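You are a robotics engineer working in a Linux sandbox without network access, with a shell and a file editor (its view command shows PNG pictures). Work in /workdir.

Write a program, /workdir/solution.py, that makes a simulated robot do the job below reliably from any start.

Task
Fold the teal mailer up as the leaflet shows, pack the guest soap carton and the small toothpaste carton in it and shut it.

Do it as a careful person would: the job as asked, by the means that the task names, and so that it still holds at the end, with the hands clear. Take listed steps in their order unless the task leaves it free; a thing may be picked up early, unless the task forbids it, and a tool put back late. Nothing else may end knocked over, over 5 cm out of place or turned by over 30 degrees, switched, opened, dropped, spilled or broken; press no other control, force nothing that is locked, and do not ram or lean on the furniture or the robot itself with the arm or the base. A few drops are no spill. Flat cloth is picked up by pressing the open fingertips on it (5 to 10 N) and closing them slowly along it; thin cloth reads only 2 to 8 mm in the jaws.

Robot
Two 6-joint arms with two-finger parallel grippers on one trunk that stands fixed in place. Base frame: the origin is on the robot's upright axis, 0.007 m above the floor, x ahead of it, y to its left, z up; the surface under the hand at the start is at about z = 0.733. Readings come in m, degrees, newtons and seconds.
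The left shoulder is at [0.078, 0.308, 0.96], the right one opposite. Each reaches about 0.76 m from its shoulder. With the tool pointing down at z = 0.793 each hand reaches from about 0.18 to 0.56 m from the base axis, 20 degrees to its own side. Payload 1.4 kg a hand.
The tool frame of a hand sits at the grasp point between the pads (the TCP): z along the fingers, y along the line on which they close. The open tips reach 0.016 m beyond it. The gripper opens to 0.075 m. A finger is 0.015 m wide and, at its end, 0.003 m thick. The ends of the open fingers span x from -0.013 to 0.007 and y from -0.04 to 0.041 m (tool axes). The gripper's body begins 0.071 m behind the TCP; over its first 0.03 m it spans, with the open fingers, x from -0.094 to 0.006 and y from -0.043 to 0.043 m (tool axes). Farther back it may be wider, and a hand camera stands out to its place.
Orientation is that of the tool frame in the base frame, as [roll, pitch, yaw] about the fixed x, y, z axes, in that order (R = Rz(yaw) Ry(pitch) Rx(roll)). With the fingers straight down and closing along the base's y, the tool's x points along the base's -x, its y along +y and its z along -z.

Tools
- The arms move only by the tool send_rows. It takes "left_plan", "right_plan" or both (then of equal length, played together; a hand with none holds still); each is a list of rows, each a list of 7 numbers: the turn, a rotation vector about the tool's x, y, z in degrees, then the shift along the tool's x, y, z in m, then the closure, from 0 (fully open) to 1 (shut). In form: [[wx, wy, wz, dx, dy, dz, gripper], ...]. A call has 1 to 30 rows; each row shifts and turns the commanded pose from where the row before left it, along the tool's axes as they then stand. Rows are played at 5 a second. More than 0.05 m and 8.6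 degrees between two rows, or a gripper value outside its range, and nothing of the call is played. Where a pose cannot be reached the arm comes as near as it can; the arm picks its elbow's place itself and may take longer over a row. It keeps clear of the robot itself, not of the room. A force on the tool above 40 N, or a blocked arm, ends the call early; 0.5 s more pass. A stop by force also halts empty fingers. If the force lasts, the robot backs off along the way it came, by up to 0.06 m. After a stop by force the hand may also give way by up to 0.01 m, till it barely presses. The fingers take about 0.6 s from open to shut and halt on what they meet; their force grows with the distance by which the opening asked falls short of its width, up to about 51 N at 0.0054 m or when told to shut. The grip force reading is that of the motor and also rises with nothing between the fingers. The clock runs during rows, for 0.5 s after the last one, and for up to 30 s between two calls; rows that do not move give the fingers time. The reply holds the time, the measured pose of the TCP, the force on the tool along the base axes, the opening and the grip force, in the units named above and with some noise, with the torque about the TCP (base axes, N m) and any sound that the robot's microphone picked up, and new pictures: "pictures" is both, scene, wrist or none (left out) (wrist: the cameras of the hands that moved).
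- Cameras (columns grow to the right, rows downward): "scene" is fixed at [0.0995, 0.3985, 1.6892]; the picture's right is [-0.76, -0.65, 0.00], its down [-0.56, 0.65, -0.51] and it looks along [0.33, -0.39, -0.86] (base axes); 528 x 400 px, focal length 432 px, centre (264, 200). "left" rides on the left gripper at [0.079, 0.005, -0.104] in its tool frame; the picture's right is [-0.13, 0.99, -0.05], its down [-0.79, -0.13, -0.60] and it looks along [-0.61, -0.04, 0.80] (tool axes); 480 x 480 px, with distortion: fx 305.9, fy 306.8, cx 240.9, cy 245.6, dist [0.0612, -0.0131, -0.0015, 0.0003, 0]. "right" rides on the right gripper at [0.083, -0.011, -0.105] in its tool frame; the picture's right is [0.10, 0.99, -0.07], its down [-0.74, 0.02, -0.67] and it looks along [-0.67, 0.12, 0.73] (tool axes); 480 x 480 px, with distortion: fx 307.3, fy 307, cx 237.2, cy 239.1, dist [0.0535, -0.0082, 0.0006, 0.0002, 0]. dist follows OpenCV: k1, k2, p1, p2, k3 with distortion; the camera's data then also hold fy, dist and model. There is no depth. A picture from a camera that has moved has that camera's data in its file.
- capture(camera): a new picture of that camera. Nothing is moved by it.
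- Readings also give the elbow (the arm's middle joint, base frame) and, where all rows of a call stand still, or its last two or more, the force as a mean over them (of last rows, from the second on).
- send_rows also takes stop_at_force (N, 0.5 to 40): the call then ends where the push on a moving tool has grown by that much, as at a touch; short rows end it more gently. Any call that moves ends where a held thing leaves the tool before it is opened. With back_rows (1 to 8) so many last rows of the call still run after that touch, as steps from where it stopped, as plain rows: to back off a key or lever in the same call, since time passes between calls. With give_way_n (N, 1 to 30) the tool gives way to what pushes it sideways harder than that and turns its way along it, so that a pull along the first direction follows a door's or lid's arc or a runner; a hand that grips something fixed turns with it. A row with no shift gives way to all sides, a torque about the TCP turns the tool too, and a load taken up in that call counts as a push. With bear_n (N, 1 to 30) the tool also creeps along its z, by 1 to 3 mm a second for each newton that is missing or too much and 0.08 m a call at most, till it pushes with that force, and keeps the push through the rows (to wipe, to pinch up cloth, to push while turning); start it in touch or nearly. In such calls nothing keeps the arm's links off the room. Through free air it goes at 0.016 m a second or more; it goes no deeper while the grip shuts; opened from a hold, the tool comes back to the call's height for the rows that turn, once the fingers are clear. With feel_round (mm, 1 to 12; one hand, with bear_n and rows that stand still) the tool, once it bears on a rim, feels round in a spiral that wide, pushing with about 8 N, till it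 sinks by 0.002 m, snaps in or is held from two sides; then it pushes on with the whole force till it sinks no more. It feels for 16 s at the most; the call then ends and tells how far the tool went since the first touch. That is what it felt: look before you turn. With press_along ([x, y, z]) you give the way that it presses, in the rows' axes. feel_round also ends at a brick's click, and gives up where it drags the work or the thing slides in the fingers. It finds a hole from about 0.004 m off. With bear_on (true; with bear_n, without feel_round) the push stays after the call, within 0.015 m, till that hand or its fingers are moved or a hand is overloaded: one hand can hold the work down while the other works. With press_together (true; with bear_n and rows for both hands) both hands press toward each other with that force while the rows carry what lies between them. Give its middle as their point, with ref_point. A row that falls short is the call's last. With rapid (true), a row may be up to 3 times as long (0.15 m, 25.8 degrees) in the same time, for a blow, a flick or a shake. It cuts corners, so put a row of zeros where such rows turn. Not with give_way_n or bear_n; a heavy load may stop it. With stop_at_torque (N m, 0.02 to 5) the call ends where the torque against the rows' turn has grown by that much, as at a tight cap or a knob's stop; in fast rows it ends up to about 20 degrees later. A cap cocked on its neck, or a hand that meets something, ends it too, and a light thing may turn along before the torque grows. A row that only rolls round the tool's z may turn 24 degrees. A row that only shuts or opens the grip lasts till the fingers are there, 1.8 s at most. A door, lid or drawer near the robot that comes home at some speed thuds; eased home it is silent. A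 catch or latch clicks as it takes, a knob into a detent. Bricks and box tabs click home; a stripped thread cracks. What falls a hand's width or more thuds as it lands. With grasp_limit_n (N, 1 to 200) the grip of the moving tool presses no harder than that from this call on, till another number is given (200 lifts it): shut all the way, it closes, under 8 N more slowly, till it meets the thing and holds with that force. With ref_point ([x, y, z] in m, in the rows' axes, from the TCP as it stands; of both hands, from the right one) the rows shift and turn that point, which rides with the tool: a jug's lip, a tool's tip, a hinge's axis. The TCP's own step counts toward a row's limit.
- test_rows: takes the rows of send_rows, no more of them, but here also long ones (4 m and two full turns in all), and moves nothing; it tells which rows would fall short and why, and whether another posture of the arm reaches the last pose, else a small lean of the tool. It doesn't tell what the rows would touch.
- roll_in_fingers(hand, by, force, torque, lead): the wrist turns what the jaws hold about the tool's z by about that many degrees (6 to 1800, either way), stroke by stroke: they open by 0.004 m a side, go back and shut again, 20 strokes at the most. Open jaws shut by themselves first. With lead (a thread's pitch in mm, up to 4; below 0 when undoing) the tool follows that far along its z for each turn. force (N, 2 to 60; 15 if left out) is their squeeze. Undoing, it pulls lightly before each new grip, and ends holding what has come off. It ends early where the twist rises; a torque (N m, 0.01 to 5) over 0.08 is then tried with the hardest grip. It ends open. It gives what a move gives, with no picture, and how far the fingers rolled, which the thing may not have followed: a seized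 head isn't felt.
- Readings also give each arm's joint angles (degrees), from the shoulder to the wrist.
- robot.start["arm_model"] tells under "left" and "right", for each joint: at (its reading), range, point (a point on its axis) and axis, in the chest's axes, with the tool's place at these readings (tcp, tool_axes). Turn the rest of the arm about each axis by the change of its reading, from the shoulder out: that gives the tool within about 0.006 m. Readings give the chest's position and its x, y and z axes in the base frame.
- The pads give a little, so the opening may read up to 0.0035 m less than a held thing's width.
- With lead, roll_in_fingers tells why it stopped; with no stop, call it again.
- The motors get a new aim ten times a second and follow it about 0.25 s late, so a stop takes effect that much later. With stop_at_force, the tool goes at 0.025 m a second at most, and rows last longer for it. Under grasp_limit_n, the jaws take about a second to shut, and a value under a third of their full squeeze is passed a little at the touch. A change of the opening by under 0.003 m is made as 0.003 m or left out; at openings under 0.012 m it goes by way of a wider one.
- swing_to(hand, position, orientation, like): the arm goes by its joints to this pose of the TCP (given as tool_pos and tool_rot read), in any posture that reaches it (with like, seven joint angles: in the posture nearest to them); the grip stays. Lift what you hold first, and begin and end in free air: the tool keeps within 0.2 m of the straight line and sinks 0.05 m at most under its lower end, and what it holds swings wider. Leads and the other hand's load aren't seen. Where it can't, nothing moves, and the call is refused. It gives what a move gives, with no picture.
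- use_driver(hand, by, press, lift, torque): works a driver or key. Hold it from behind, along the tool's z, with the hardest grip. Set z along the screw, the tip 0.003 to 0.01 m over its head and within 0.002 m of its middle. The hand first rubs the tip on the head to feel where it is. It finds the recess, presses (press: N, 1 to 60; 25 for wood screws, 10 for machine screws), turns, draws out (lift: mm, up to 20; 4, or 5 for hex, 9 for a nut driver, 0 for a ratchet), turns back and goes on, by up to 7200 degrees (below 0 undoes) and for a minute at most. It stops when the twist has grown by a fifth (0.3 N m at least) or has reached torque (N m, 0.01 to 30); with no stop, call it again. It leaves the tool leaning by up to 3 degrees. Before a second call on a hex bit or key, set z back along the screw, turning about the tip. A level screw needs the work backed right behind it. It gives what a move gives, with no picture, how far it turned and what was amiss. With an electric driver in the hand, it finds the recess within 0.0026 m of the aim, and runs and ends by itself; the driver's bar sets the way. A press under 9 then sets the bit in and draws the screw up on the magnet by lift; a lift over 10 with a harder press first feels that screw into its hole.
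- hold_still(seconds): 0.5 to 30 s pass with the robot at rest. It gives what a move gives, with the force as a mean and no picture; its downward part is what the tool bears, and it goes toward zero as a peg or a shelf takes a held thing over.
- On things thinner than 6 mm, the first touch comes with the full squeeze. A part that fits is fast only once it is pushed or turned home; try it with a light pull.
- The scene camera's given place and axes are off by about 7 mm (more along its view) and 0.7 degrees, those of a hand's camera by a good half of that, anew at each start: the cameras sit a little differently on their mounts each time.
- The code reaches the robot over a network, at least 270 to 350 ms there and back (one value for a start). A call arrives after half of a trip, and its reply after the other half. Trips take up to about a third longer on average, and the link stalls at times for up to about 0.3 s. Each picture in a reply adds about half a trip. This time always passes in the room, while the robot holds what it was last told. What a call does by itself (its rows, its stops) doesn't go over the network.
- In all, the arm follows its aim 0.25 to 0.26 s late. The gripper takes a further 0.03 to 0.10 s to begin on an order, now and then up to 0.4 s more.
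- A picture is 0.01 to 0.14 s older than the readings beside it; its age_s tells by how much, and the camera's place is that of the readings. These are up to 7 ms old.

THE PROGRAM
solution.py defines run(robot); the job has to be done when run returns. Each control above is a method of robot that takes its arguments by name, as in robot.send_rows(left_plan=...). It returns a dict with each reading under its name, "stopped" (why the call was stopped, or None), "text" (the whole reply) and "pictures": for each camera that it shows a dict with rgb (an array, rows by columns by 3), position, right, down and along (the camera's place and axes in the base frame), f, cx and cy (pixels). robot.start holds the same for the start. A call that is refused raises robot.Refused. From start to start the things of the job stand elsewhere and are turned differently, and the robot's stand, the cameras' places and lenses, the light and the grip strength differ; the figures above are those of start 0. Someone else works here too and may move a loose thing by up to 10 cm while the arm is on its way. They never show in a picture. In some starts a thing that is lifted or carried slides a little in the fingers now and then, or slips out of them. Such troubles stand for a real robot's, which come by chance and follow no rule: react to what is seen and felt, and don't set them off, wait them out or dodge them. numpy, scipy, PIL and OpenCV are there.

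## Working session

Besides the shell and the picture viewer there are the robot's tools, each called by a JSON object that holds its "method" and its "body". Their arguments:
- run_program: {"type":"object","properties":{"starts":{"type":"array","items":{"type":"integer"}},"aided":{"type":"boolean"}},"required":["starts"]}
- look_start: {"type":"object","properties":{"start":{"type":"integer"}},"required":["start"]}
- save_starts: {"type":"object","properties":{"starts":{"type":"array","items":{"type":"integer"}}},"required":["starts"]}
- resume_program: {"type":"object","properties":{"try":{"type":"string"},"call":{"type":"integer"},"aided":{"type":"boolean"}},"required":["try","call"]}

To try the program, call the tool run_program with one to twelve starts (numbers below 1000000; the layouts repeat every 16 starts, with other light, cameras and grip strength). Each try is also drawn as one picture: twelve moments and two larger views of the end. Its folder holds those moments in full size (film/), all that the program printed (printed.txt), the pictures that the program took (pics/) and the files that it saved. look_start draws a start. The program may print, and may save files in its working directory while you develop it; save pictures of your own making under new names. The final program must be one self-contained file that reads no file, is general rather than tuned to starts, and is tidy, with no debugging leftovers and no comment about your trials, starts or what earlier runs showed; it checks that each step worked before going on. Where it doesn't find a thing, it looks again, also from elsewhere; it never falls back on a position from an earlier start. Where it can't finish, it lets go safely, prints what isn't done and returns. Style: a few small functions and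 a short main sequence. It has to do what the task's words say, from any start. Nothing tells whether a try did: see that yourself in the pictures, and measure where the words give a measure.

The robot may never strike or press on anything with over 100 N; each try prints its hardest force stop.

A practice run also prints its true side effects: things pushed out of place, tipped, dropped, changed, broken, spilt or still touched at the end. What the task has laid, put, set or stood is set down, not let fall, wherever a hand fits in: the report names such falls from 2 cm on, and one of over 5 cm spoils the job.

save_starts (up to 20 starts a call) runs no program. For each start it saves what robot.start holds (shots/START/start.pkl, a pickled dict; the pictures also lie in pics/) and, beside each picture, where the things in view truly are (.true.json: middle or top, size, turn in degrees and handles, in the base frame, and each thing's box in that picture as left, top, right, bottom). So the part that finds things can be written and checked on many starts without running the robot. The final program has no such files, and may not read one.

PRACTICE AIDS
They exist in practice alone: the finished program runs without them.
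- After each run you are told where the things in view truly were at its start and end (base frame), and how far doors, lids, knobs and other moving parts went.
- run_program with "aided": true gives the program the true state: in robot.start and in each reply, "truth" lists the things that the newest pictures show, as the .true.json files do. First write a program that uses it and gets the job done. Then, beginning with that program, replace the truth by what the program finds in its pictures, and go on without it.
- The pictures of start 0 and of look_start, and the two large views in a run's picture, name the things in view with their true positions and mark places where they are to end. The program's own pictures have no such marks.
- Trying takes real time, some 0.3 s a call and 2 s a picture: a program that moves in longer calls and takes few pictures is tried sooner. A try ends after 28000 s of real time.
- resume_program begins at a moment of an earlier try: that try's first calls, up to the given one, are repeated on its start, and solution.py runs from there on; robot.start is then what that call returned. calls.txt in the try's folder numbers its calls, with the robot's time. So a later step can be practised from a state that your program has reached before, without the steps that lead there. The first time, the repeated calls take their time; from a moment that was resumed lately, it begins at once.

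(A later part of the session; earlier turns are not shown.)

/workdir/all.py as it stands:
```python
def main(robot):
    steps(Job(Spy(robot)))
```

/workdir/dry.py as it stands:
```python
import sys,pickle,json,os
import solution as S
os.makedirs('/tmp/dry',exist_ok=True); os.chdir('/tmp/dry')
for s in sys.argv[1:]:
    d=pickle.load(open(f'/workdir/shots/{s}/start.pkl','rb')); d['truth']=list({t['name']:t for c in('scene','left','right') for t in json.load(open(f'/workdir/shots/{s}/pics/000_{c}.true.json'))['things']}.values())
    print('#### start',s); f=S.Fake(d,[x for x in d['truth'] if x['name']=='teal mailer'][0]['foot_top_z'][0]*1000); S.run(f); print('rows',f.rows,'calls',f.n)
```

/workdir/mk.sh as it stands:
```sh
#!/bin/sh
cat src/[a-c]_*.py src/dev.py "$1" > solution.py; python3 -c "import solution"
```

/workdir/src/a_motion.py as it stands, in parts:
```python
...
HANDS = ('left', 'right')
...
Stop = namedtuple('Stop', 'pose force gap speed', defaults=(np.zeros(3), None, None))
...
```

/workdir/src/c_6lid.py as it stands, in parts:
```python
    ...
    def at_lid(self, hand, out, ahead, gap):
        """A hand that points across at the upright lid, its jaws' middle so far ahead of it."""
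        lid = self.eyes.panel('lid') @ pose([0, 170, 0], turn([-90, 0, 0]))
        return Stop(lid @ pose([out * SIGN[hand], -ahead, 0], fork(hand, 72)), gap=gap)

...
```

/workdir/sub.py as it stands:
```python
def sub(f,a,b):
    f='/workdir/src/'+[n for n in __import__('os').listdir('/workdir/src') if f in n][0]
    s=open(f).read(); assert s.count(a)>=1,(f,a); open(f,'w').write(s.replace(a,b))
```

```bash
cd /workdir
python3 - <<'E'
from sub import sub
sub('6lid',"[self.at_lid(h, 52, 8, 44), self.at_lid(h, 70, 12, 60), self.at_lid(h, 120, 12, 60)] for h in HANDS}, speed=50)",
"""[self.at_lid(h, *spot) for spot in ((51, 3, 14), (65, 4, 16), (70, 9, 40), (78, 12, 58), (120, 12, 60))]
                        for h in HANDS}, speed=30)""")
sub('6lid',"Stop(arms.goal[holder], -force)","Stop(arms.goal[holder], -.7 * force)")
E
./mk.sh all.py && python3 dry.py 12 2>&1 | grep -v "^==" | cut -c1-200 | grep -E "fold_walls|call 2[5-9]|rows|Err|EXC"
```

```text
  !! call 58 fold_walls r fing/lid  -9 @11; r cyl/flap  -20 @11
  !! call 59 fold_walls r fing/flap  -9 @14
  !! call 255 break_flap r fing/flap  -1 @0
  !! call 259 fold_flap r body/flap  -10 @15
  !! call 266 fold_wing r fing/wing+  -1 @0
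  !! call 270 fold_wing r fing/wing+  -2 @12; r fing/lid  -2 @12; r body/wing+  -5 @12
  !! call 277 fold_wing l fing/wing-  -5 @2
  !! call 280 fold_wing l body/wing-  -1 @1
  !! call 281 fold_wing l fing/wing-  -2 @12; l fing/lid  -2 @0
  !! call 295 tuck r fing/flap  -4 @5
rows 2623 calls 310
```

{"method": "run_program", "body": {"starts": [48,50,51,53,58,61,62,55], "aided": true}}

```text
start 48: the program ran to its end; ended at 923 s after 442 calls; force stops 0; side effects: none; picture: runs/087_start48/film.png
truly, at the start (base frame, m): teal mailer middle [0.444, -0.121, 0.735], turned -132.0 degrees; guest soap carton middle [0.484, 0.201, 0.742], turned -151.0 degrees; teal mailer inside top [0.447, -0.124, 0.736], turned -132.0 degrees; small toothpaste carton middle [0.358, -0.4, 0.743], turned -116.0 degrees; teal mailer right wall top middle [0.338, -0.241, 0.735], turned to 0.0 degrees (shut 90.0, open 0.0); teal mailer right inner wall middle [0.316, -0.266, 0.735], turned to 0.0 degrees (shut 90.0, open 0.0); teal mailer right outer wall middle [0.362, -0.214, 0.735], turned to -0.0 degrees (shut 90.0, open 0.0); teal mailer right front ear middle [0.303, -0.149, 0.735], turned to -0.0 degrees (shut 90.0, open 0.0); teal mailer right back ear middle [0.433, -0.264, 0.735], turned to 0.0 degrees (shut 90.0, open 0.0); teal mailer front wall middle [0.379, -0.063, 0.735], turned to 0.0 degrees (shut 90.0, open 0.0); teal mailer back wall middle [0.51, -0.179, 0.735], turned to -0.0 degrees (shut 90.0, open 0.0); teal mailer right lid wing middle [0.506, -0.316, 0.735], turned to 0.0 degrees (shut 90.0, open 0.0); teal mailer lid middle [0.575, -0.237, 0.735], turned to -0.0 degrees (shut 90.0, open 0.0); teal mailer left front ear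 middle [0.456, 0.023, 0.735], turned to -0.0 degrees (shut 90.0, open 0.0); teal mailer left outer wall middle [0.527, -0.027, 0.735], turned to -0.0 degrees (shut 90.0, open 0.0); teal mailer left back ear middle [0.586, -0.092, 0.735], turned to 0.0 degrees (shut 90.0, open 0.0)
truly, at the end (base frame, m): teal mailer middle [0.436, -0.005, 0.735], turned -83.0 degrees; teal mailer right wall top middle [0.447, -0.094, 0.798], turned to 82.6 degrees (shut 90.0, open 0.0); teal mailer left wall top middle [0.425, 0.085, 0.798], turned to 88.1 degrees (shut 90.0, open 0.0); teal mailer left outer wall middle [0.425, 0.088, 0.767], turned to 89.6 degrees (shut 90.0, open 0.0); teal mailer right outer wall middle [0.448, -0.098, 0.767], turned to 89.6 degrees (shut 90.0, open 0.0); teal mailer right inner wall middle [0.447, -0.091, 0.768], turned to 96.7 degrees (shut 90.0, open 0.0); teal mailer lid middle [0.436, -0.005, 0.796], turned to 91.3 degrees (shut 90.0, open 0.0); teal mailer front wall middle [0.38, -0.012, 0.766], turned to 89.2 degrees (shut 90.0, open 0.0); teal mailer back wall middle [0.492, 0.002, 0.767], turned to 91.1 degrees (shut 90.0, open 0.0); mailer leaflet middle [0.829, -0.133, 0.866], turned -95.0 degrees
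truly, parts that move: teal mailer right wall top turns from 90 (shut) to 0 (open) degrees: 0 at the start, 0 to 98.4 on the way, 82.6 at the end; teal mailer right inner wall turns from 90 (shut) to 0 (open) degrees: 0 at the start, 0 to 110.7 on the way, 96.7 at the end; teal mailer right outer wall turns from 90 (shut) to 0 (open) degrees: -0 at the start, -0 to 90.4 on the way, 89.6 at the end; teal mailer right front ear turns from 90 (shut) to 0 (open) degrees: -0 at the start, -19.2 to 164.2 on the way, 89.5 at the end; teal mailer right back ear turns from 90 (shut) to 0 (open) degrees: 0 at the start, -17.5 to 154.4 on the way, 89.5 at the end; teal mailer front wall turns from 90 (shut) to 0 (open) degrees: 0 at the start, 0 to 144.9 on the way, 89.2 at the end; teal mailer back wall turns from 90 (shut) to 0 (open) degrees: -0 at the start, -0 to 144.1 on the way, 91.1 at the end; teal mailer right lid wing turns from 90 (shut) to 0 (open) degrees: 0 at the start, -0.3 to 172 on the way, 103.2 at the end

start 50: the program ran to its end; ended at 656 s after 337 calls; force stops 0; side effects: none; picture: runs/087_start50/film.png
truly, at the start (base frame, m): teal mailer middle [0.47, -0.225, 0.75], turned -137.0 degrees; guest soap carton middle [0.525, 0.029, 0.758], turned 96.0 degrees; teal mailer inside top [0.473, -0.228, 0.751], turned -137.0 degrees; small toothpaste carton middle [0.374, -0.641, 0.759], turned -125.0 degrees; teal mailer right inner wall middle [0.329, -0.358, 0.75], turned to 0.0 degrees (shut 90.0, open 0.0); teal mailer right wall top middle [0.354, -0.334, 0.75], turned to 0.0 degrees (shut 90.0, open 0.0); teal mailer right outer wall middle [0.379, -0.311, 0.75], turned to -0.0 degrees (shut 90.0, open 0.0);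 teal mailer right back ear middle [0.446, -0.367, 0.75], turned to 0.0 degrees (shut 90.0, open 0.0); teal mailer right front ear middle [0.327, -0.241, 0.75], turned to -0.0 degrees (shut 90.0, open 0.0); teal mailer right lid wing middle [0.514, -0.424, 0.75], turned to 0.0 degrees (shut 90.0, open 0.0); teal mailer back wall middle [0.531, -0.289, 0.75], turned to -0.0 degrees (shut 90.0, open 0.0); teal mailer front wall middle [0.41, -0.161, 0.75], turned to 0.0 degrees (shut 90.0, open 0.0); teal mailer lid middle [0.59, -0.351, 0.75], turned to -0.0 degrees (shut 90.0, open 0.0); teal mailer tuck flap middle [0.647, -0.412, 0.75], turned to -0.0 degrees (shut 90.0, open 0.0); teal mailer left back ear middle [0.613, -0.209, 0.75], turned to 0.0 degrees (shut 90.0, open 0.0); teal mailer left outer wall middle [0.561, -0.139, 0.75], turned to -0.0 degrees (shut 90.0, open 0.0)
truly, at the end (base frame, m): teal mailer middle [0.422, 0.008, 0.75], turned -87.0 degrees; guest soap carton middle [0.548, 0.373, 0.758], turned 91.0 degrees; teal mailer inside top [0.426, 0.008, 0.751], turned -87.0 degrees; small toothpaste carton middle [0.374, -0.641, 0.759], turned -125.0 degrees; teal mailer left lid wing middle [0.478, 0.116, 0.868], turned to -0.8 degrees (shut 90.0, open 0.0); teal mailer left wall top middle [0.418, 0.098, 0.813], turned to 81.4 degrees (shut 90.0, open 0.0); teal mailer left outer wall middle [0.418, 0.101, 0.781], turned to 89.6 degrees (shut 90.0, open 0.0); teal mailer right lid wing middle [0.487, -0.095, 0.868], turned to -0.2 degrees (shut 90.0, open 0.0); teal mailer right wall top middle [0.426, -0.082, 0.813], turned to 81.8 degrees (shut 90.0, open 0.0); teal mailer right front ear middle [0.394, -0.083, 0.78], turned to 89.5 degrees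 (shut 90.0, open 0.0); teal mailer right outer wall middle [0.426, -0.085, 0.781], turned to 89.6 degrees (shut 90.0, open 0.0); teal mailer right inner wall middle [0.426, -0.078, 0.783], turned to 97.5 degrees (shut 90.0, open 0.0); teal mailer right back ear middle [0.458, -0.081, 0.78], turned to 89.5 degrees (shut 90.0, open 0.0); teal mailer lid middle [0.482, 0.011, 0.868], turned to -1.5 degrees (shut 90.0, open 0.0); teal mailer back wall middle [0.479, 0.01, 0.781], turned to 88.8 degrees (shut 90.0, open 0.0); teal mailer tuck flap middle [0.486, 0.011, 0.95], turned to 0.9 degrees (shut 90.0, open 0.0)
truly, parts that move: teal mailer right inner wall turns from 90 (shut) to 0 (open) degrees: 0 at the start, 0 to 109.6 on the way, 97.5 at the end; teal mailer right wall top turns from 90 (shut) to 0 (open) degrees: 0 at the start, 0 to 98.4 on the way, 81.8 at the end; teal mailer right outer wall turns from 90 (shut) to 0 (open) degrees: -0 at the start, -0 to 90.4 on the way, 89.6 at the end; teal mailer right back ear turns from 90 (shut) to 0 (open) degrees: 0 at the start, -17.1 to 153.3 on the way, 89.5 at the end; teal mailer right front ear turns from 90 (shut) to 0 (open) degrees: -0 at the start, -26 to 164.5 on the way, 89.5 at the end; teal mailer right lid wing turns from 90 (shut) to 0 (open) degrees: 0 at the start, -0.2 to 0.1 on the way, -0.2 at the end; teal mailer back wall turns from 90 (shut) to 0 (open) degrees: -0 at the start, -0 to 143.9 on the way, 88.8 at the end; teal mailer front wall turns from 90 (shut) to 0 (open) degrees: 0 at the start, 0 to 147.3 on the way, 89.1 at the end
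EXC Trouble("a place is out of the left hand's reach") [('steps', 1649), ('<lambda>', 1383), ('pack', 934), ('pick', 854), ('_dev_move', 1587), ('move', 231), ('within_reach', 186)]

start 51: the program ran to its end; ended at 909 s after 429 calls; force stops 0; side effects: gift box lid is still touched; gift box right dust is still touched; picture: runs/087_start51/film.png
truly, at the start (base frame, m): teal mailer middle [0.33, 0.089, 0.741], turned -35.0 degrees; guest soap carton middle [0.34, 0.378, 0.749], turned 134.0 degrees; teal mailer inside top [0.332, 0.092, 0.742], turned -35.0 degrees; small toothpaste carton middle [0.429, -0.298, 0.749], turned -176.0 degrees; teal mailer right front ear middle [0.375, -0.048, 0.741], turned to -0.0 degrees (shut 90.0, open 0.0); teal mailer front wall middle [0.28, 0.017, 0.741], turned to 0.0 degrees (shut 90.0, open 0.0); teal mailer right outer wall middle [0.432, 0.017, 0.741], turned to -0.0 degrees (shut 90.0, open 0.0); teal mailer right wall top middle [0.461, -0.003, 0.741], turned to 0.0 degrees (shut 90.0, open 0.0); teal mailer right inner wall middle [0.489, -0.022, 0.741], turned to 0.0 degrees (shut 90.0, open 0.0); teal mailer left front ear middle [0.186, 0.083, 0.741], turned to -0.0 degrees (shut 90.0, open 0.0); teal mailer right back ear middle [0.474, 0.094, 0.741], turned to 0.0 degrees (shut 90.0, open 0.0); teal mailer back wall middle [0.38, 0.161, 0.741], turned to -0.0 degrees (shut 90.0, open 0.0); teal mailer left outer wall middle [0.227, 0.16, 0.741], turned to -0.0 degrees (shut 90.0, open 0.0); teal mailer left lid wing middle [0.343, 0.292, 0.741], turned to 0.0 degrees (shut 90.0, open 0.0); teal mailer left wall top middle [0.199, 0.18, 0.741], turned to 0.0 degrees (shut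 90.0, open 0.0); teal mailer left back ear middle [0.285, 0.225, 0.741], turned to 0.0 degrees (shut 90.0, open 0.0)
truly, at the end (base frame, m): teal mailer middle [0.447, 0.012, 0.741], turned -93.0 degrees; guest soap carton middle [0.475, 0.011, 0.752], turned -92.0 degrees; teal mailer inside top [0.451, 0.012, 0.742], turned -93.0 degrees; small toothpaste carton middle [0.426, 0.007, 0.752], turned 86.0 degrees; teal mailer right lid wing middle [0.496, -0.049, 0.859], turned to 172.0 degrees (shut 90.0, open 0.0); teal mailer lid middle [0.502, 0.009, 0.859], turned to -0.3 degrees (shut 90.0, open 0.0); teal mailer left lid wing middle [0.508, 0.114, 0.859], turned to -0.6 degrees (shut 90.0, open 0.0); teal mailer right wall top middle [0.442, -0.078, 0.804], turned to 83.1 degrees (shut 90.0, open 0.0); teal mailer left wall top middle [0.451, 0.102, 0.804], turned to 82.0 degrees (shut 90.0, open 0.0); teal mailer tuck flap middle [0.476, 0.011, 0.924], turned to 67.5 degrees (shut 90.0, open 0.0); teal mailer right inner wall middle [0.442, -0.074, 0.774], turned to 96.2 degrees (shut 90.0, open 0.0); teal mailer right outer wall middle [0.442, -0.081, 0.773], turned to 89.6 degrees (shut 90.0, open 0.0); teal mailer back wall middle [0.503, 0.009, 0.773], turned to 90.5 degrees (shut 90.0, open 0.0); teal mailer left outer wall middle [0.452, 0.106, 0.773], turned to 89.6 degrees (shut 90.0, open 0.0); teal mailer left inner wall middle [0.451, 0.098, 0.774], turned to 97.3 degrees (shut 90.0, open 0.0); teal mailer left front ear middle [0.42, 0.104, 0.771], turned to 89.5 degrees (shut 90.0, open 0.0)
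truly, parts that move: teal mailer right front ear turns from 90 (shut) to 0 (open) degrees: -0 at the start, -25.1 to 162.8 on the way, 89.5 at the end; teal mailer front wall turns from 90 (shut) to 0 (open) degrees: 0 at the start, 0 to 147 on the way, 89.4 at the end; teal mailer right outer wall turns from 90 (shut) to 0 (open) degrees: -0 at the start, -0 to 90.4 on the way, 89.6 at the end; teal mailer right wall top turns from 90 (shut) to 0 (open) degrees: 0 at the start, 0 to 98.5 on the way, 83.1 at the end; teal mailer right inner wall turns from 90 (shut) to 0 (open) degrees: 0 at the start, 0 to 106 on the way, 96.2 at the end; teal mailer left front ear turns from 90 (shut) to 0 (open) degrees: -0 at the start, -25.1 to 164.1 on the way, 89.5 at the end; teal mailer right back ear turns from 90 (shut) to 0 (open) degrees: 0 at the start, -16.2 to 152 on the way, 89.5 at the end; teal mailer back wall turns from 90 (shut) to 0 (open) degrees: -0 at the start, -0 to 143.5 on the way, 90.5 at the end
EXC Trouble('the left wing does not fold') [('steps', 1649), ('fold_lid', 1348), ('fold_wing', 1287)]

start 53: the program ran to its end; ended at 360 s after 143 calls; force stops 0; side effects: none; picture: runs/087_start53/film.png
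truly, at the start (base frame, m): teal mailer middle [0.334, 0.016, 0.749], turned -96.0 degrees; guest soap carton middle [0.343, 0.321, 0.758], turned -84.0 degrees; teal mailer inside top [0.338, 0.016, 0.751], turned -96.0 degrees; small toothpaste carton middle [0.341, -0.29, 0.758], turned -168.0 degrees; teal mailer left front ear middle [0.259, 0.139, 0.749], turned to -0.0 degrees (shut 90.0, open 0.0); teal mailer front wall middle [0.247, 0.025, 0.749], turned to 0.0 degrees (shut 90.0, open 0.0); teal mailer left outer wall middle [0.346, 0.141, 0.749], turned to -0.0 degrees (shut 90.0, open 0.0); teal mailer left wall top middle [0.35, 0.175, 0.749], turned to 0.0 degrees (shut 90.0, open 0.0); teal mailer left inner wall middle [0.353, 0.21, 0.749], turned to 0.0 degrees (shut 90.0, open 0.0); teal mailer left back ear middle [0.432, 0.122, 0.749], turned to 0.0 degrees (shut 90.0, open 0.0); teal mailer back wall middle [0.422, 0.008, 0.749], turned to -0.0 degrees (shut 90.0, open 0.0); teal mailer right front ear middle [0.237, -0.09, 0.749], turned to -0.0 degrees (shut 90.0, open 0.0); teal mailer right outer wall middle [0.322, -0.108, 0.749], turned to -0.0 degrees (shut 90.0, open 0.0); teal mailer right inner wall middle [0.316, -0.177, 0.749], turned to 0.0 degrees (shut 90.0, open 0.0); teal mailer left lid wing middle [0.519, 0.104, 0.749], turned to 0.0 degrees (shut 90.0, open 0.0); teal mailer right wall top middle [0.319, -0.143, 0.749], turned to 0.0 degrees (shut 90.0, open 0.0)
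truly, at the end (base frame, m): teal mailer middle [0.334, 0.016, 0.749], turned -96.0 degrees; guest soap carton middle [0.425, 0.395, 0.758], turned 90.0 degrees; teal mailer inside top [0.338, 0.016, 0.751], turned -96.0 degrees; small toothpaste carton middle [0.341, -0.29, 0.758], turned -168.0 degrees; teal mailer left inner wall middle [0.353, 0.21, 0.749], turned to 0.0 degrees (shut 90.0, open 0.0); teal mailer left wall top middle [0.35, 0.175, 0.749], turned to 0.0 degrees (shut 90.0, open 0.0); teal mailer right inner wall middle [0.316, -0.177, 0.749], turned to 0.0 degrees (shut 90.0, open 0.0); teal mailer left outer wall middle [0.346, 0.141, 0.749], turned to -0.0 degrees (shut 90.0, open 0.0); teal mailer right wall top middle [0.319, -0.143, 0.749], turned to 0.0 degrees (shut 90.0, open 0.0); teal mailer left front ear middle [0.259, 0.139, 0.749], turned to -0.0 degrees (shut 90.0, open 0.0); teal mailer left back ear middle [0.432, 0.122, 0.749], turned to 0.0 degrees (shut 90.0, open 0.0); teal mailer right outer wall middle [0.322, -0.108, 0.749], turned to -0.0 degrees (shut 90.0, open 0.0); teal mailer right back ear middle [0.41, -0.106, 0.749], turned to 0.0 degrees (shut 90.0, open 0.0); teal mailer right lid wing middle [0.498, -0.105, 0.749], turned to 0.0 degrees (shut 90.0, open 0.0); teal mailer left lid wing middle [0.519, 0.104, 0.749], turned to 0.0 degrees (shut 90.0, open 0.0); teal mailer front wall middle [0.247, 0.025, 0.749], turned to 0.0 degrees (shut 90.0, open 0.0)
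truly, parts that move: teal mailer left front ear turns from 90 (shut) to 0 (open) degrees: -0 at the start, -0 to -0 on the way, -0 at the end; teal mailer front wall turns from 90 (shut) to 0 (open) degrees: 0 at the start, 0 to 0 on the way, 0 at the end; teal mailer left outer wall turns from 90 (shut) to 0 (open) degrees: -0 at the start, -0 to -0 on the way, -0 at the end; teal mailer left wall top turns from 90 (shut) to 0 (open) degrees: 0 at the start, 0 to 0 on the way, 0 at the end; teal mailer left inner wall turns from 90 (shut) to 0 (open) degrees: 0 at the start, 0 to 0 on the way, 0 at the end; teal mailer left back ear turns from 90 (shut) to 0 (open) degrees: 0 at the start, 0 to 0 on the way, 0 at the end; teal mailer back wall turns from 90 (shut) to 0 (open) degrees: -0 at the start, -0 to -0 on the way, -0 at the end; teal mailer right front ear turns from 90 (shut) to 0 (open) degrees: -0 at the start, -0 to -0 on the way, -0 at the end
EXC Trouble('the toothpaste cannot be picked up') [('steps', 1649), ('make_room', 890), ('pick', 861)]

start 58: the program ran to its end; ended at 979 s after 467 calls; force stops 0; side effects: gift box lid is still touched; gift box right dust is still touched; picture: runs/087_start58/film.png
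truly, at the start (base frame, m): teal mailer middle [0.388, -0.058, 0.732], turned -64.0 degrees; guest soap carton middle [0.424, 0.211, 0.74], turned 70.0 degrees; teal mailer inside top [0.392, -0.057, 0.733], turned -64.0 degrees; small toothpaste carton middle [0.383, -0.399, 0.741], turned -125.0 degrees; teal mailer front wall middle [0.309, -0.097, 0.732], turned to 0.0 degrees (shut 90.0, open 0.0); teal mailer right front ear middle [0.361, -0.2, 0.732], turned to -0.0 degrees (shut 90.0, open 0.0); teal mailer right outer wall middle [0.443, -0.171, 0.732], turned to -0.0 degrees (shut 90.0, open 0.0); teal mailer right wall top middle [0.458, -0.202, 0.732], turned to 0.0 degrees (shut 90.0, open 0.0); teal mailer left front ear middle [0.26, 0.007, 0.732], turned to -0.0 degrees (shut 90.0, open 0.0); teal mailer right inner wall middle [0.473, -0.233, 0.732], turned to 0.0 degrees (shut 90.0, open 0.0); teal mailer left outer wall middle [0.333, 0.054, 0.732], turned to -0.0 degrees (shut 90.0, open 0.0); teal mailer right back ear middle [0.516, -0.124, 0.732], turned to 0.0 degrees (shut 90.0, open 0.0); teal mailer back wall middle [0.467, -0.02, 0.732], turned to -0.0 degrees (shut 90.0, open 0.0); teal mailer left wall top middle [0.318, 0.085, 0.732], turned to 0.0 degrees (shut 90.0, open 0.0); teal mailer left back ear middle [0.416, 0.083, 0.732], turned to 0.0 degrees (shut 90.0, open 0.0); teal mailer left inner wall middle [0.303, 0.116, 0.732], turned to 0.0 degrees (shut 90.0, open 0.0)
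truly, at the end (base frame, m): teal mailer middle [0.446, 0.004, 0.732], turned -96.0 degrees; guest soap carton middle [0.472, 0.003, 0.743], turned 85.0 degrees; teal mailer inside top [0.45, 0.004, 0.733], turned -96.0 degrees; small toothpaste carton middle [0.425, 0.004, 0.744], turned 84.0 degrees; teal mailer right lid wing middle [0.492, -0.06, 0.85], turned to 172.0 degrees (shut 90.0, open 0.0); teal mailer lid middle [0.502, -0.001, 0.85], turned to -0.6 degrees (shut 90.0, open 0.0); teal mailer right wall top middle [0.437, -0.085, 0.795], turned to 82.6 degrees (shut 90.0, open 0.0); teal mailer left lid wing middle [0.512, 0.103, 0.85], turned to 0.1 degrees (shut 90.0, open 0.0); teal mailer left wall top middle [0.455, 0.094, 0.795], turned to 80.7 degrees (shut 90.0, open 0.0); teal mailer tuck flap middle [0.476, 0.001, 0.915], turned to 66.8 degrees (shut 90.0, open 0.0); teal mailer right inner wall middle [0.437, -0.082, 0.765], turned to 96.7 degrees (shut 90.0, open 0.0); teal mailer right outer wall middle [0.437, -0.089, 0.763], turned to 89.6 degrees (shut 90.0, open 0.0); teal mailer back wall middle [0.502, -0.001, 0.763], turned to 90.6 degrees (shut 90.0, open 0.0); teal mailer left outer wall middle [0.456, 0.097, 0.763], turned to 89.6 degrees (shut 90.0, open 0.0); teal mailer left inner wall middle [0.455, 0.09, 0.765], turned to 98.6 degrees (shut 90.0, open 0.0); teal mailer front wall middle [0.39, 0.01, 0.763], turned to 89.5 degrees (shut 90.0, open 0.0)
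truly, parts that move: teal mailer front wall turns from 90 (shut) to 0 (open) degrees: 0 at the start, 0 to 146.2 on the way, 89.5 at the end; teal mailer right front ear turns from 90 (shut) to 0 (open) degrees: -0 at the start, -22.7 to 162.3 on the way, 89.5 at the end; teal mailer right outer wall turns from 90 (shut) to 0 (open) degrees: -0 at the start, -0 to 90.4 on the way, 89.6 at the end; teal mailer right wall top turns from 90 (shut) to 0 (open) degrees: 0 at the start, 0 to 98 on the way, 82.6 at the end; teal mailer left front ear turns from 90 (shut) to 0 (open) degrees: -0 at the start, -22.7 to 163.5 on the way, 89.5 at the end; teal mailer right inner wall turns from 90 (shut) to 0 (open) degrees: 0 at the start, 0 to 110.9 on the way, 96.7 at the end; teal mailer left outer wall turns from 90 (shut) to 0 (open) degrees: -0 at the start, -0 to 90.4 on the way, 89.6 at the end; teal mailer right back ear turns from 90 (shut) to 0 (open) degrees: 0 at the start, -16.9 to 151.2 on the way, 89.5 at the end
EXC Trouble('the left wing does not fold') [('steps', 1649), ('fold_lid', 1348), ('fold_wing', 1287)]

start 61: the program ran to its end; ended at 939 s after 420 calls; force stops 0; side effects: none; picture: runs/087_start61/film.png
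truly, at the start (base frame, m): teal mailer middle [0.405, -0.054, 0.738], turned -95.0 degrees; guest soap carton middle [0.573, 0.145, 0.746], turned 154.0 degrees; teal mailer inside top [0.409, -0.055, 0.74], turned -95.0 degrees; small toothpaste carton middle [0.376, -0.484, 0.746], turned -82.0 degrees; teal mailer right front ear middle [0.308, -0.161, 0.738], turned to -0.0 degrees (shut 90.0, open 0.0); teal mailer right inner wall middle [0.387, -0.248, 0.738], turned to 0.0 degrees (shut 90.0, open 0.0); teal mailer right wall top middle [0.39, -0.214, 0.738], turned to 0.0 degrees (shut 90.0, open 0.0); teal mailer right outer wall middle [0.393, -0.179, 0.738], turned to -0.0 degrees (shut 90.0, open 0.0); teal mailer right back ear middle [0.48, -0.177, 0.738], turned to 0.0 degrees (shut 90.0, open 0.0); teal mailer front wall middle [0.317, -0.046, 0.738], turned to 0.0 degrees (shut 90.0, open 0.0); teal mailer back wall middle [0.493, -0.063, 0.738], turned to -0.0 degrees (shut 90.0, open 0.0); teal mailer right lid wing middle [0.569, -0.175, 0.738], turned to 0.0 degrees (shut 90.0, open 0.0); teal mailer left front ear middle [0.329, 0.068, 0.738], turned to -0.0 degrees (shut 90.0, open 0.0); teal mailer lid middle [0.579, -0.071, 0.738], turned to -0.0 degrees (shut 90.0, open 0.0); teal mailer left inner wall middle [0.423, 0.139, 0.738], turned to 0.0 degrees (shut 90.0, open 0.0); teal mailer left outer wall middle [0.416, 0.07, 0.738], turned to -0.0 degrees (shut 90.0, open 0.0)
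truly, at the end (base frame, m): teal mailer middle [0.403, -0.004, 0.738], turned -92.0 degrees; teal mailer right wall top middle [0.4, -0.094, 0.802], turned to 82.9 degrees (shut 90.0, open 0.0); teal mailer left wall top middle [0.406, 0.086, 0.802], turned to 85.5 degrees (shut 90.0, open 0.0); teal mailer right outer wall middle [0.4, -0.097, 0.77], turned to 89.6 degrees (shut 90.0, open 0.0); teal mailer right inner wall middle [0.4, -0.09, 0.771], turned to 96.4 degrees (shut 90.0, open 0.0); teal mailer left outer wall middle [0.406, 0.09, 0.77], turned to 89.6 degrees (shut 90.0, open 0.0); teal mailer left inner wall middle [0.405, 0.083, 0.771], turned to 93.8 degrees (shut 90.0, open 0.0); teal mailer lid middle [0.403, -0.004, 0.799], turned to 91.5 degrees (shut 90.0, open 0.0); teal mailer front wall middle [0.346, -0.002, 0.77], turned to 89.4 degrees (shut 90.0, open 0.0)
truly, parts that move: teal mailer right front ear turns from 90 (shut) to 0 (open) degrees: -0 at the start, -26.4 to 163.3 on the way, 89.5 at the end; teal mailer right inner wall turns from 90 (shut) to 0 (open) degrees: 0 at the start, 0 to 109.5 on the way, 96.4 at the end; teal mailer right wall top turns from 90 (shut) to 0 (open) degrees: 0 at the start, 0 to 98.4 on the way, 82.9 at the end; teal mailer right outer wall turns from 90 (shut) to 0 (open) degrees: -0 at the start, -0 to 90.4 on the way, 89.6 at the end; teal mailer right back ear turns from 90 (shut) to 0 (open) degrees: 0 at the start, -0.5 to 154.7 on the way, 89.5 at the end; teal mailer front wall turns from 90 (shut) to 0 (open) degrees: 0 at the start, 0 to 147.5 on the way, 89.4 at the end; teal mailer back wall turns from 90 (shut) to 0 (open) degrees: -0 at the start, -0 to 142.7 on the way, 90.9 at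 the end; teal mailer right lid wing turns from 90 (shut) to 0 (open) degrees: 0 at the start, -6.2 to 172 on the way, 103.2 at the end

start 62: the program ran to its end; ended at 1045 s after 492 calls; force stops 0; side effects: gift box lid is still touched; gift box right dust is still touched; picture: runs/087_start62/film.png
truly, at the start (base frame, m): teal mailer middle [0.328, -0.065, 0.746], turned -102.0 degrees; guest soap carton middle [0.439, 0.204, 0.754], turned -42.0 degrees; teal mailer inside top [0.332, -0.066, 0.748], turned -102.0 degrees; small toothpaste carton middle [0.293, -0.365, 0.754], turned 135.0 degrees; teal mailer left front ear middle [0.267, 0.066, 0.746], turned to -0.0 degrees (shut 90.0, open 0.0); teal mailer right inner wall middle [0.287, -0.255, 0.746], turned to 0.0 degrees (shut 90.0, open 0.0); teal mailer right wall top middle [0.295, -0.221, 0.746], turned to 0.0 degrees (shut 90.0, open 0.0); teal mailer right outer wall middle [0.302, -0.187, 0.746], turned to -0.0 degrees (shut 90.0, open 0.0); teal mailer left outer wall middle [0.354, 0.058, 0.746], turned to -0.0 degrees (shut 90.0, open 0.0); teal mailer right back ear middle [0.389, -0.195, 0.746], turned to 0.0 degrees (shut 90.0, open 0.0); teal mailer front wall middle [0.242, -0.047, 0.746], turned to 0.0 degrees (shut 90.0, open 0.0); teal mailer left wall top middle [0.361, 0.092, 0.746], turned to 0.0 degrees (shut 90.0, open 0.0); teal mailer left inner wall middle [0.368, 0.125, 0.746], turned to 0.0 degrees (shut 90.0, open 0.0); teal mailer right lid wing middle [0.477, -0.204, 0.746], turned to 0.0 degrees (shut 90.0, open 0.0); teal mailer right front ear middle [0.219, -0.159, 0.746], turned to -0.0 degrees (shut 90.0, open 0.0); teal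 mailer left back ear middle [0.436, 0.03, 0.746], turned to 0.0 degrees (shut 90.0, open 0.0)
truly, at the end (base frame, m): teal mailer middle [0.428, 0.013, 0.746], turned -91.0 degrees; guest soap carton middle [0.454, 0.012, 0.757], turned 89.0 degrees; teal mailer inside top [0.432, 0.013, 0.748], turned -91.0 degrees; small toothpaste carton middle [0.41, 0.009, 0.757], turned 89.0 degrees; teal mailer right lid wing middle [0.48, -0.047, 0.864], turned to 172.0 degrees (shut 90.0, open 0.0); teal mailer lid middle [0.484, 0.012, 0.864], turned to 0.1 degrees (shut 90.0, open 0.0); teal mailer left lid wing middle [0.471, 0.112, 0.864], turned to 39.4 degrees (shut 90.0, open 0.0); teal mailer right wall top middle [0.426, -0.077, 0.81], turned to 83.4 degrees (shut 90.0, open 0.0); teal mailer tuck flap middle [0.458, 0.013, 0.928], turned to 69.6 degrees (shut 90.0, open 0.0); teal mailer left wall top middle [0.429, 0.103, 0.81], turned to 81.3 degrees (shut 90.0, open 0.0); teal mailer right inner wall middle [0.426, -0.073, 0.779], turned to 95.9 degrees (shut 90.0, open 0.0); teal mailer right outer wall middle [0.426, -0.08, 0.778], turned to 89.6 degrees (shut 90.0, open 0.0); teal mailer back wall middle [0.484, 0.012, 0.778], turned to 89.9 degrees (shut 90.0, open 0.0); teal mailer left outer wall middle [0.429, 0.107, 0.778], turned to 89.6 degrees (shut 90.0, open 0.0); teal mailer left inner wall middle [0.429, 0.099, 0.779], turned to 97.9 degrees (shut 90.0, open 0.0); teal mailer left front ear middle [0.398, 0.104, 0.776], turned to 89.5 degrees (shut 90.0, open 0.0)
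truly, parts that move: teal mailer left front ear turns from 90 (shut) to 0 (open) degrees: -0 at the start, -24.7 to 162.5 on the way, 89.5 at the end; teal mailer right inner wall turns from 90 (shut) to 0 (open) degrees: 0 at the start, 0 to 106.7 on the way, 95.9 at the end; teal mailer right wall top turns from 90 (shut) to 0 (open) degrees: 0 at the start, 0 to 99.4 on the way, 83.4 at the end; teal mailer right outer wall turns from 90 (shut) to 0 (open) degrees: -0 at the start, -0 to 90.4 on the way, 89.6 at the end; teal mailer left outer wall turns from 90 (shut) to 0 (open) degrees: -0 at the start, -0 to 90.4 on the way, 89.6 at the end; teal mailer right back ear turns from 90 (shut) to 0 (open) degrees: 0 at the start, -18.2 to 155.4 on the way, 89.5 at the end; teal mailer front wall turns from 90 (shut) to 0 (open) degrees: 0 at the start, 0 to 146.9 on the way, 89.4 at the end; teal mailer left wall top turns from 90 (shut) to 0 (open) degrees: 0 at the start, 0 to 99 on the way, 81.3 at the end
EXC Trouble('the left wing does not fold') [('steps', 1649), ('fold_lid', 1348), ('fold_wing', 1287)]

start 55: the program ran to its end; ended at 966 s after 443 calls; force stops 0; side effects: none; picture: runs/087_start55/film.png
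truly, at the start (base frame, m): teal mailer middle [0.364, -0.065, 0.745], turned -102.0 degrees; guest soap carton middle [0.38, 0.273, 0.752], turned -175.0 degrees; teal mailer inside top [0.367, -0.066, 0.746], turned -102.0 degrees; small toothpaste carton middle [0.27, -0.404, 0.753], turned -104.0 degrees; teal mailer left front ear middle [0.302, 0.065, 0.745], turned to -0.0 degrees (shut 90.0, open 0.0); teal mailer right wall top middle [0.332, -0.222, 0.745], turned to 0.0 degrees (shut 90.0, open 0.0); teal mailer right outer wall middle [0.339, -0.188, 0.745], turned to -0.0 degrees (shut 90.0, open 0.0); teal mailer right inner wall middle [0.325, -0.255, 0.745], turned to 0.0 degrees (shut 90.0, open 0.0); teal mailer front wall middle [0.278, -0.048, 0.745], turned to 0.0 degrees (shut 90.0, open 0.0); teal mailer left outer wall middle [0.389, 0.057, 0.745], turned to -0.0 degrees (shut 90.0, open 0.0); teal mailer left wall top middle [0.395, 0.091, 0.745], turned to 0.0 degrees (shut 90.0, open 0.0); teal mailer right front ear middle [0.256, -0.161, 0.745], turned to -0.0 degrees (shut 90.0, open 0.0); teal mailer right back ear middle [0.426, -0.195, 0.745], turned to 0.0 degrees (shut 90.0, open 0.0); teal mailer left inner wall middle [0.402, 0.125, 0.745], turned to 0.0 degrees (shut 90.0, open 0.0); teal mailer back wall middle [0.45, -0.083, 0.745], turned to -0.0 degrees (shut 90.0, open 0.0); teal mailer right lid wing middle [0.514, -0.203, 0.745], turned to 0.0 degrees (shut 90.0, open 0.0)
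truly, at the end (base frame, m): teal mailer middle [0.428, -0.006, 0.745], turned -87.0 degrees; teal mailer left wall top middle [0.423, 0.084, 0.808], turned to 86.2 degrees (shut 90.0, open 0.0); teal mailer right wall top middle [0.432, -0.096, 0.808], turned to 82.4 degrees (shut 90.0, open 0.0); teal mailer left outer wall middle [0.423, 0.088, 0.777], turned to 89.6 degrees (shut 90.0, open 0.0); teal mailer right outer wall middle [0.433, -0.099, 0.777], turned to 89.6 degrees (shut 90.0, open 0.0); teal mailer left inner wall middle [0.423, 0.08, 0.777], turned to 93.2 degrees (shut 90.0, open 0.0); teal mailer right inner wall middle [0.432, -0.092, 0.778], turned to 96.9 degrees (shut 90.0, open 0.0); teal mailer lid middle [0.428, -0.006, 0.806], turned to 91.3 degrees (shut 90.0, open 0.0); teal mailer front wall middle [0.371, -0.009, 0.776], turned to 89.3 degrees (shut 90.0, open 0.0); mailer leaflet middle [0.774, -0.043, 0.876], turned -100.0 degrees
truly, parts that move: teal mailer left front ear turns from 90 (shut) to 0 (open) degrees: -0 at the start, -22.7 to 163.5 on the way, 89.5 at the end; teal mailer right wall top turns from 90 (shut) to 0 (open) degrees: 0 at the start, 0 to 99.4 on the way, 82.4 at the end; teal mailer right outer wall turns from 90 (shut) to 0 (open) degrees: -0 at the start, -0 to 90.4 on the way, 89.6 at the end; teal mailer right inner wall turns from 90 (shut) to 0 (open) degrees: 0 at the start, 0 to 106.6 on the way, 96.9 at the end; teal mailer front wall turns from 90 (shut) to 0 (open) degrees: 0 at the start, 0 to 146.2 on the way, 89.3 at the end; teal mailer left outer wall turns from 90 (shut) to 0 (open) degrees: -0 at the start, -0 to 90.4 on the way, 89.6 at the end; teal mailer left wall top turns from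 90 (shut) to 0 (open) degrees: 0 at the start, 0 to 99.4 on the way, 86.2 at the end; teal mailer right front ear turns from 90 (shut) to 0 (open) degrees: -0 at the start, -22.7 to 163.7 on the way, 89.5 at the end
```

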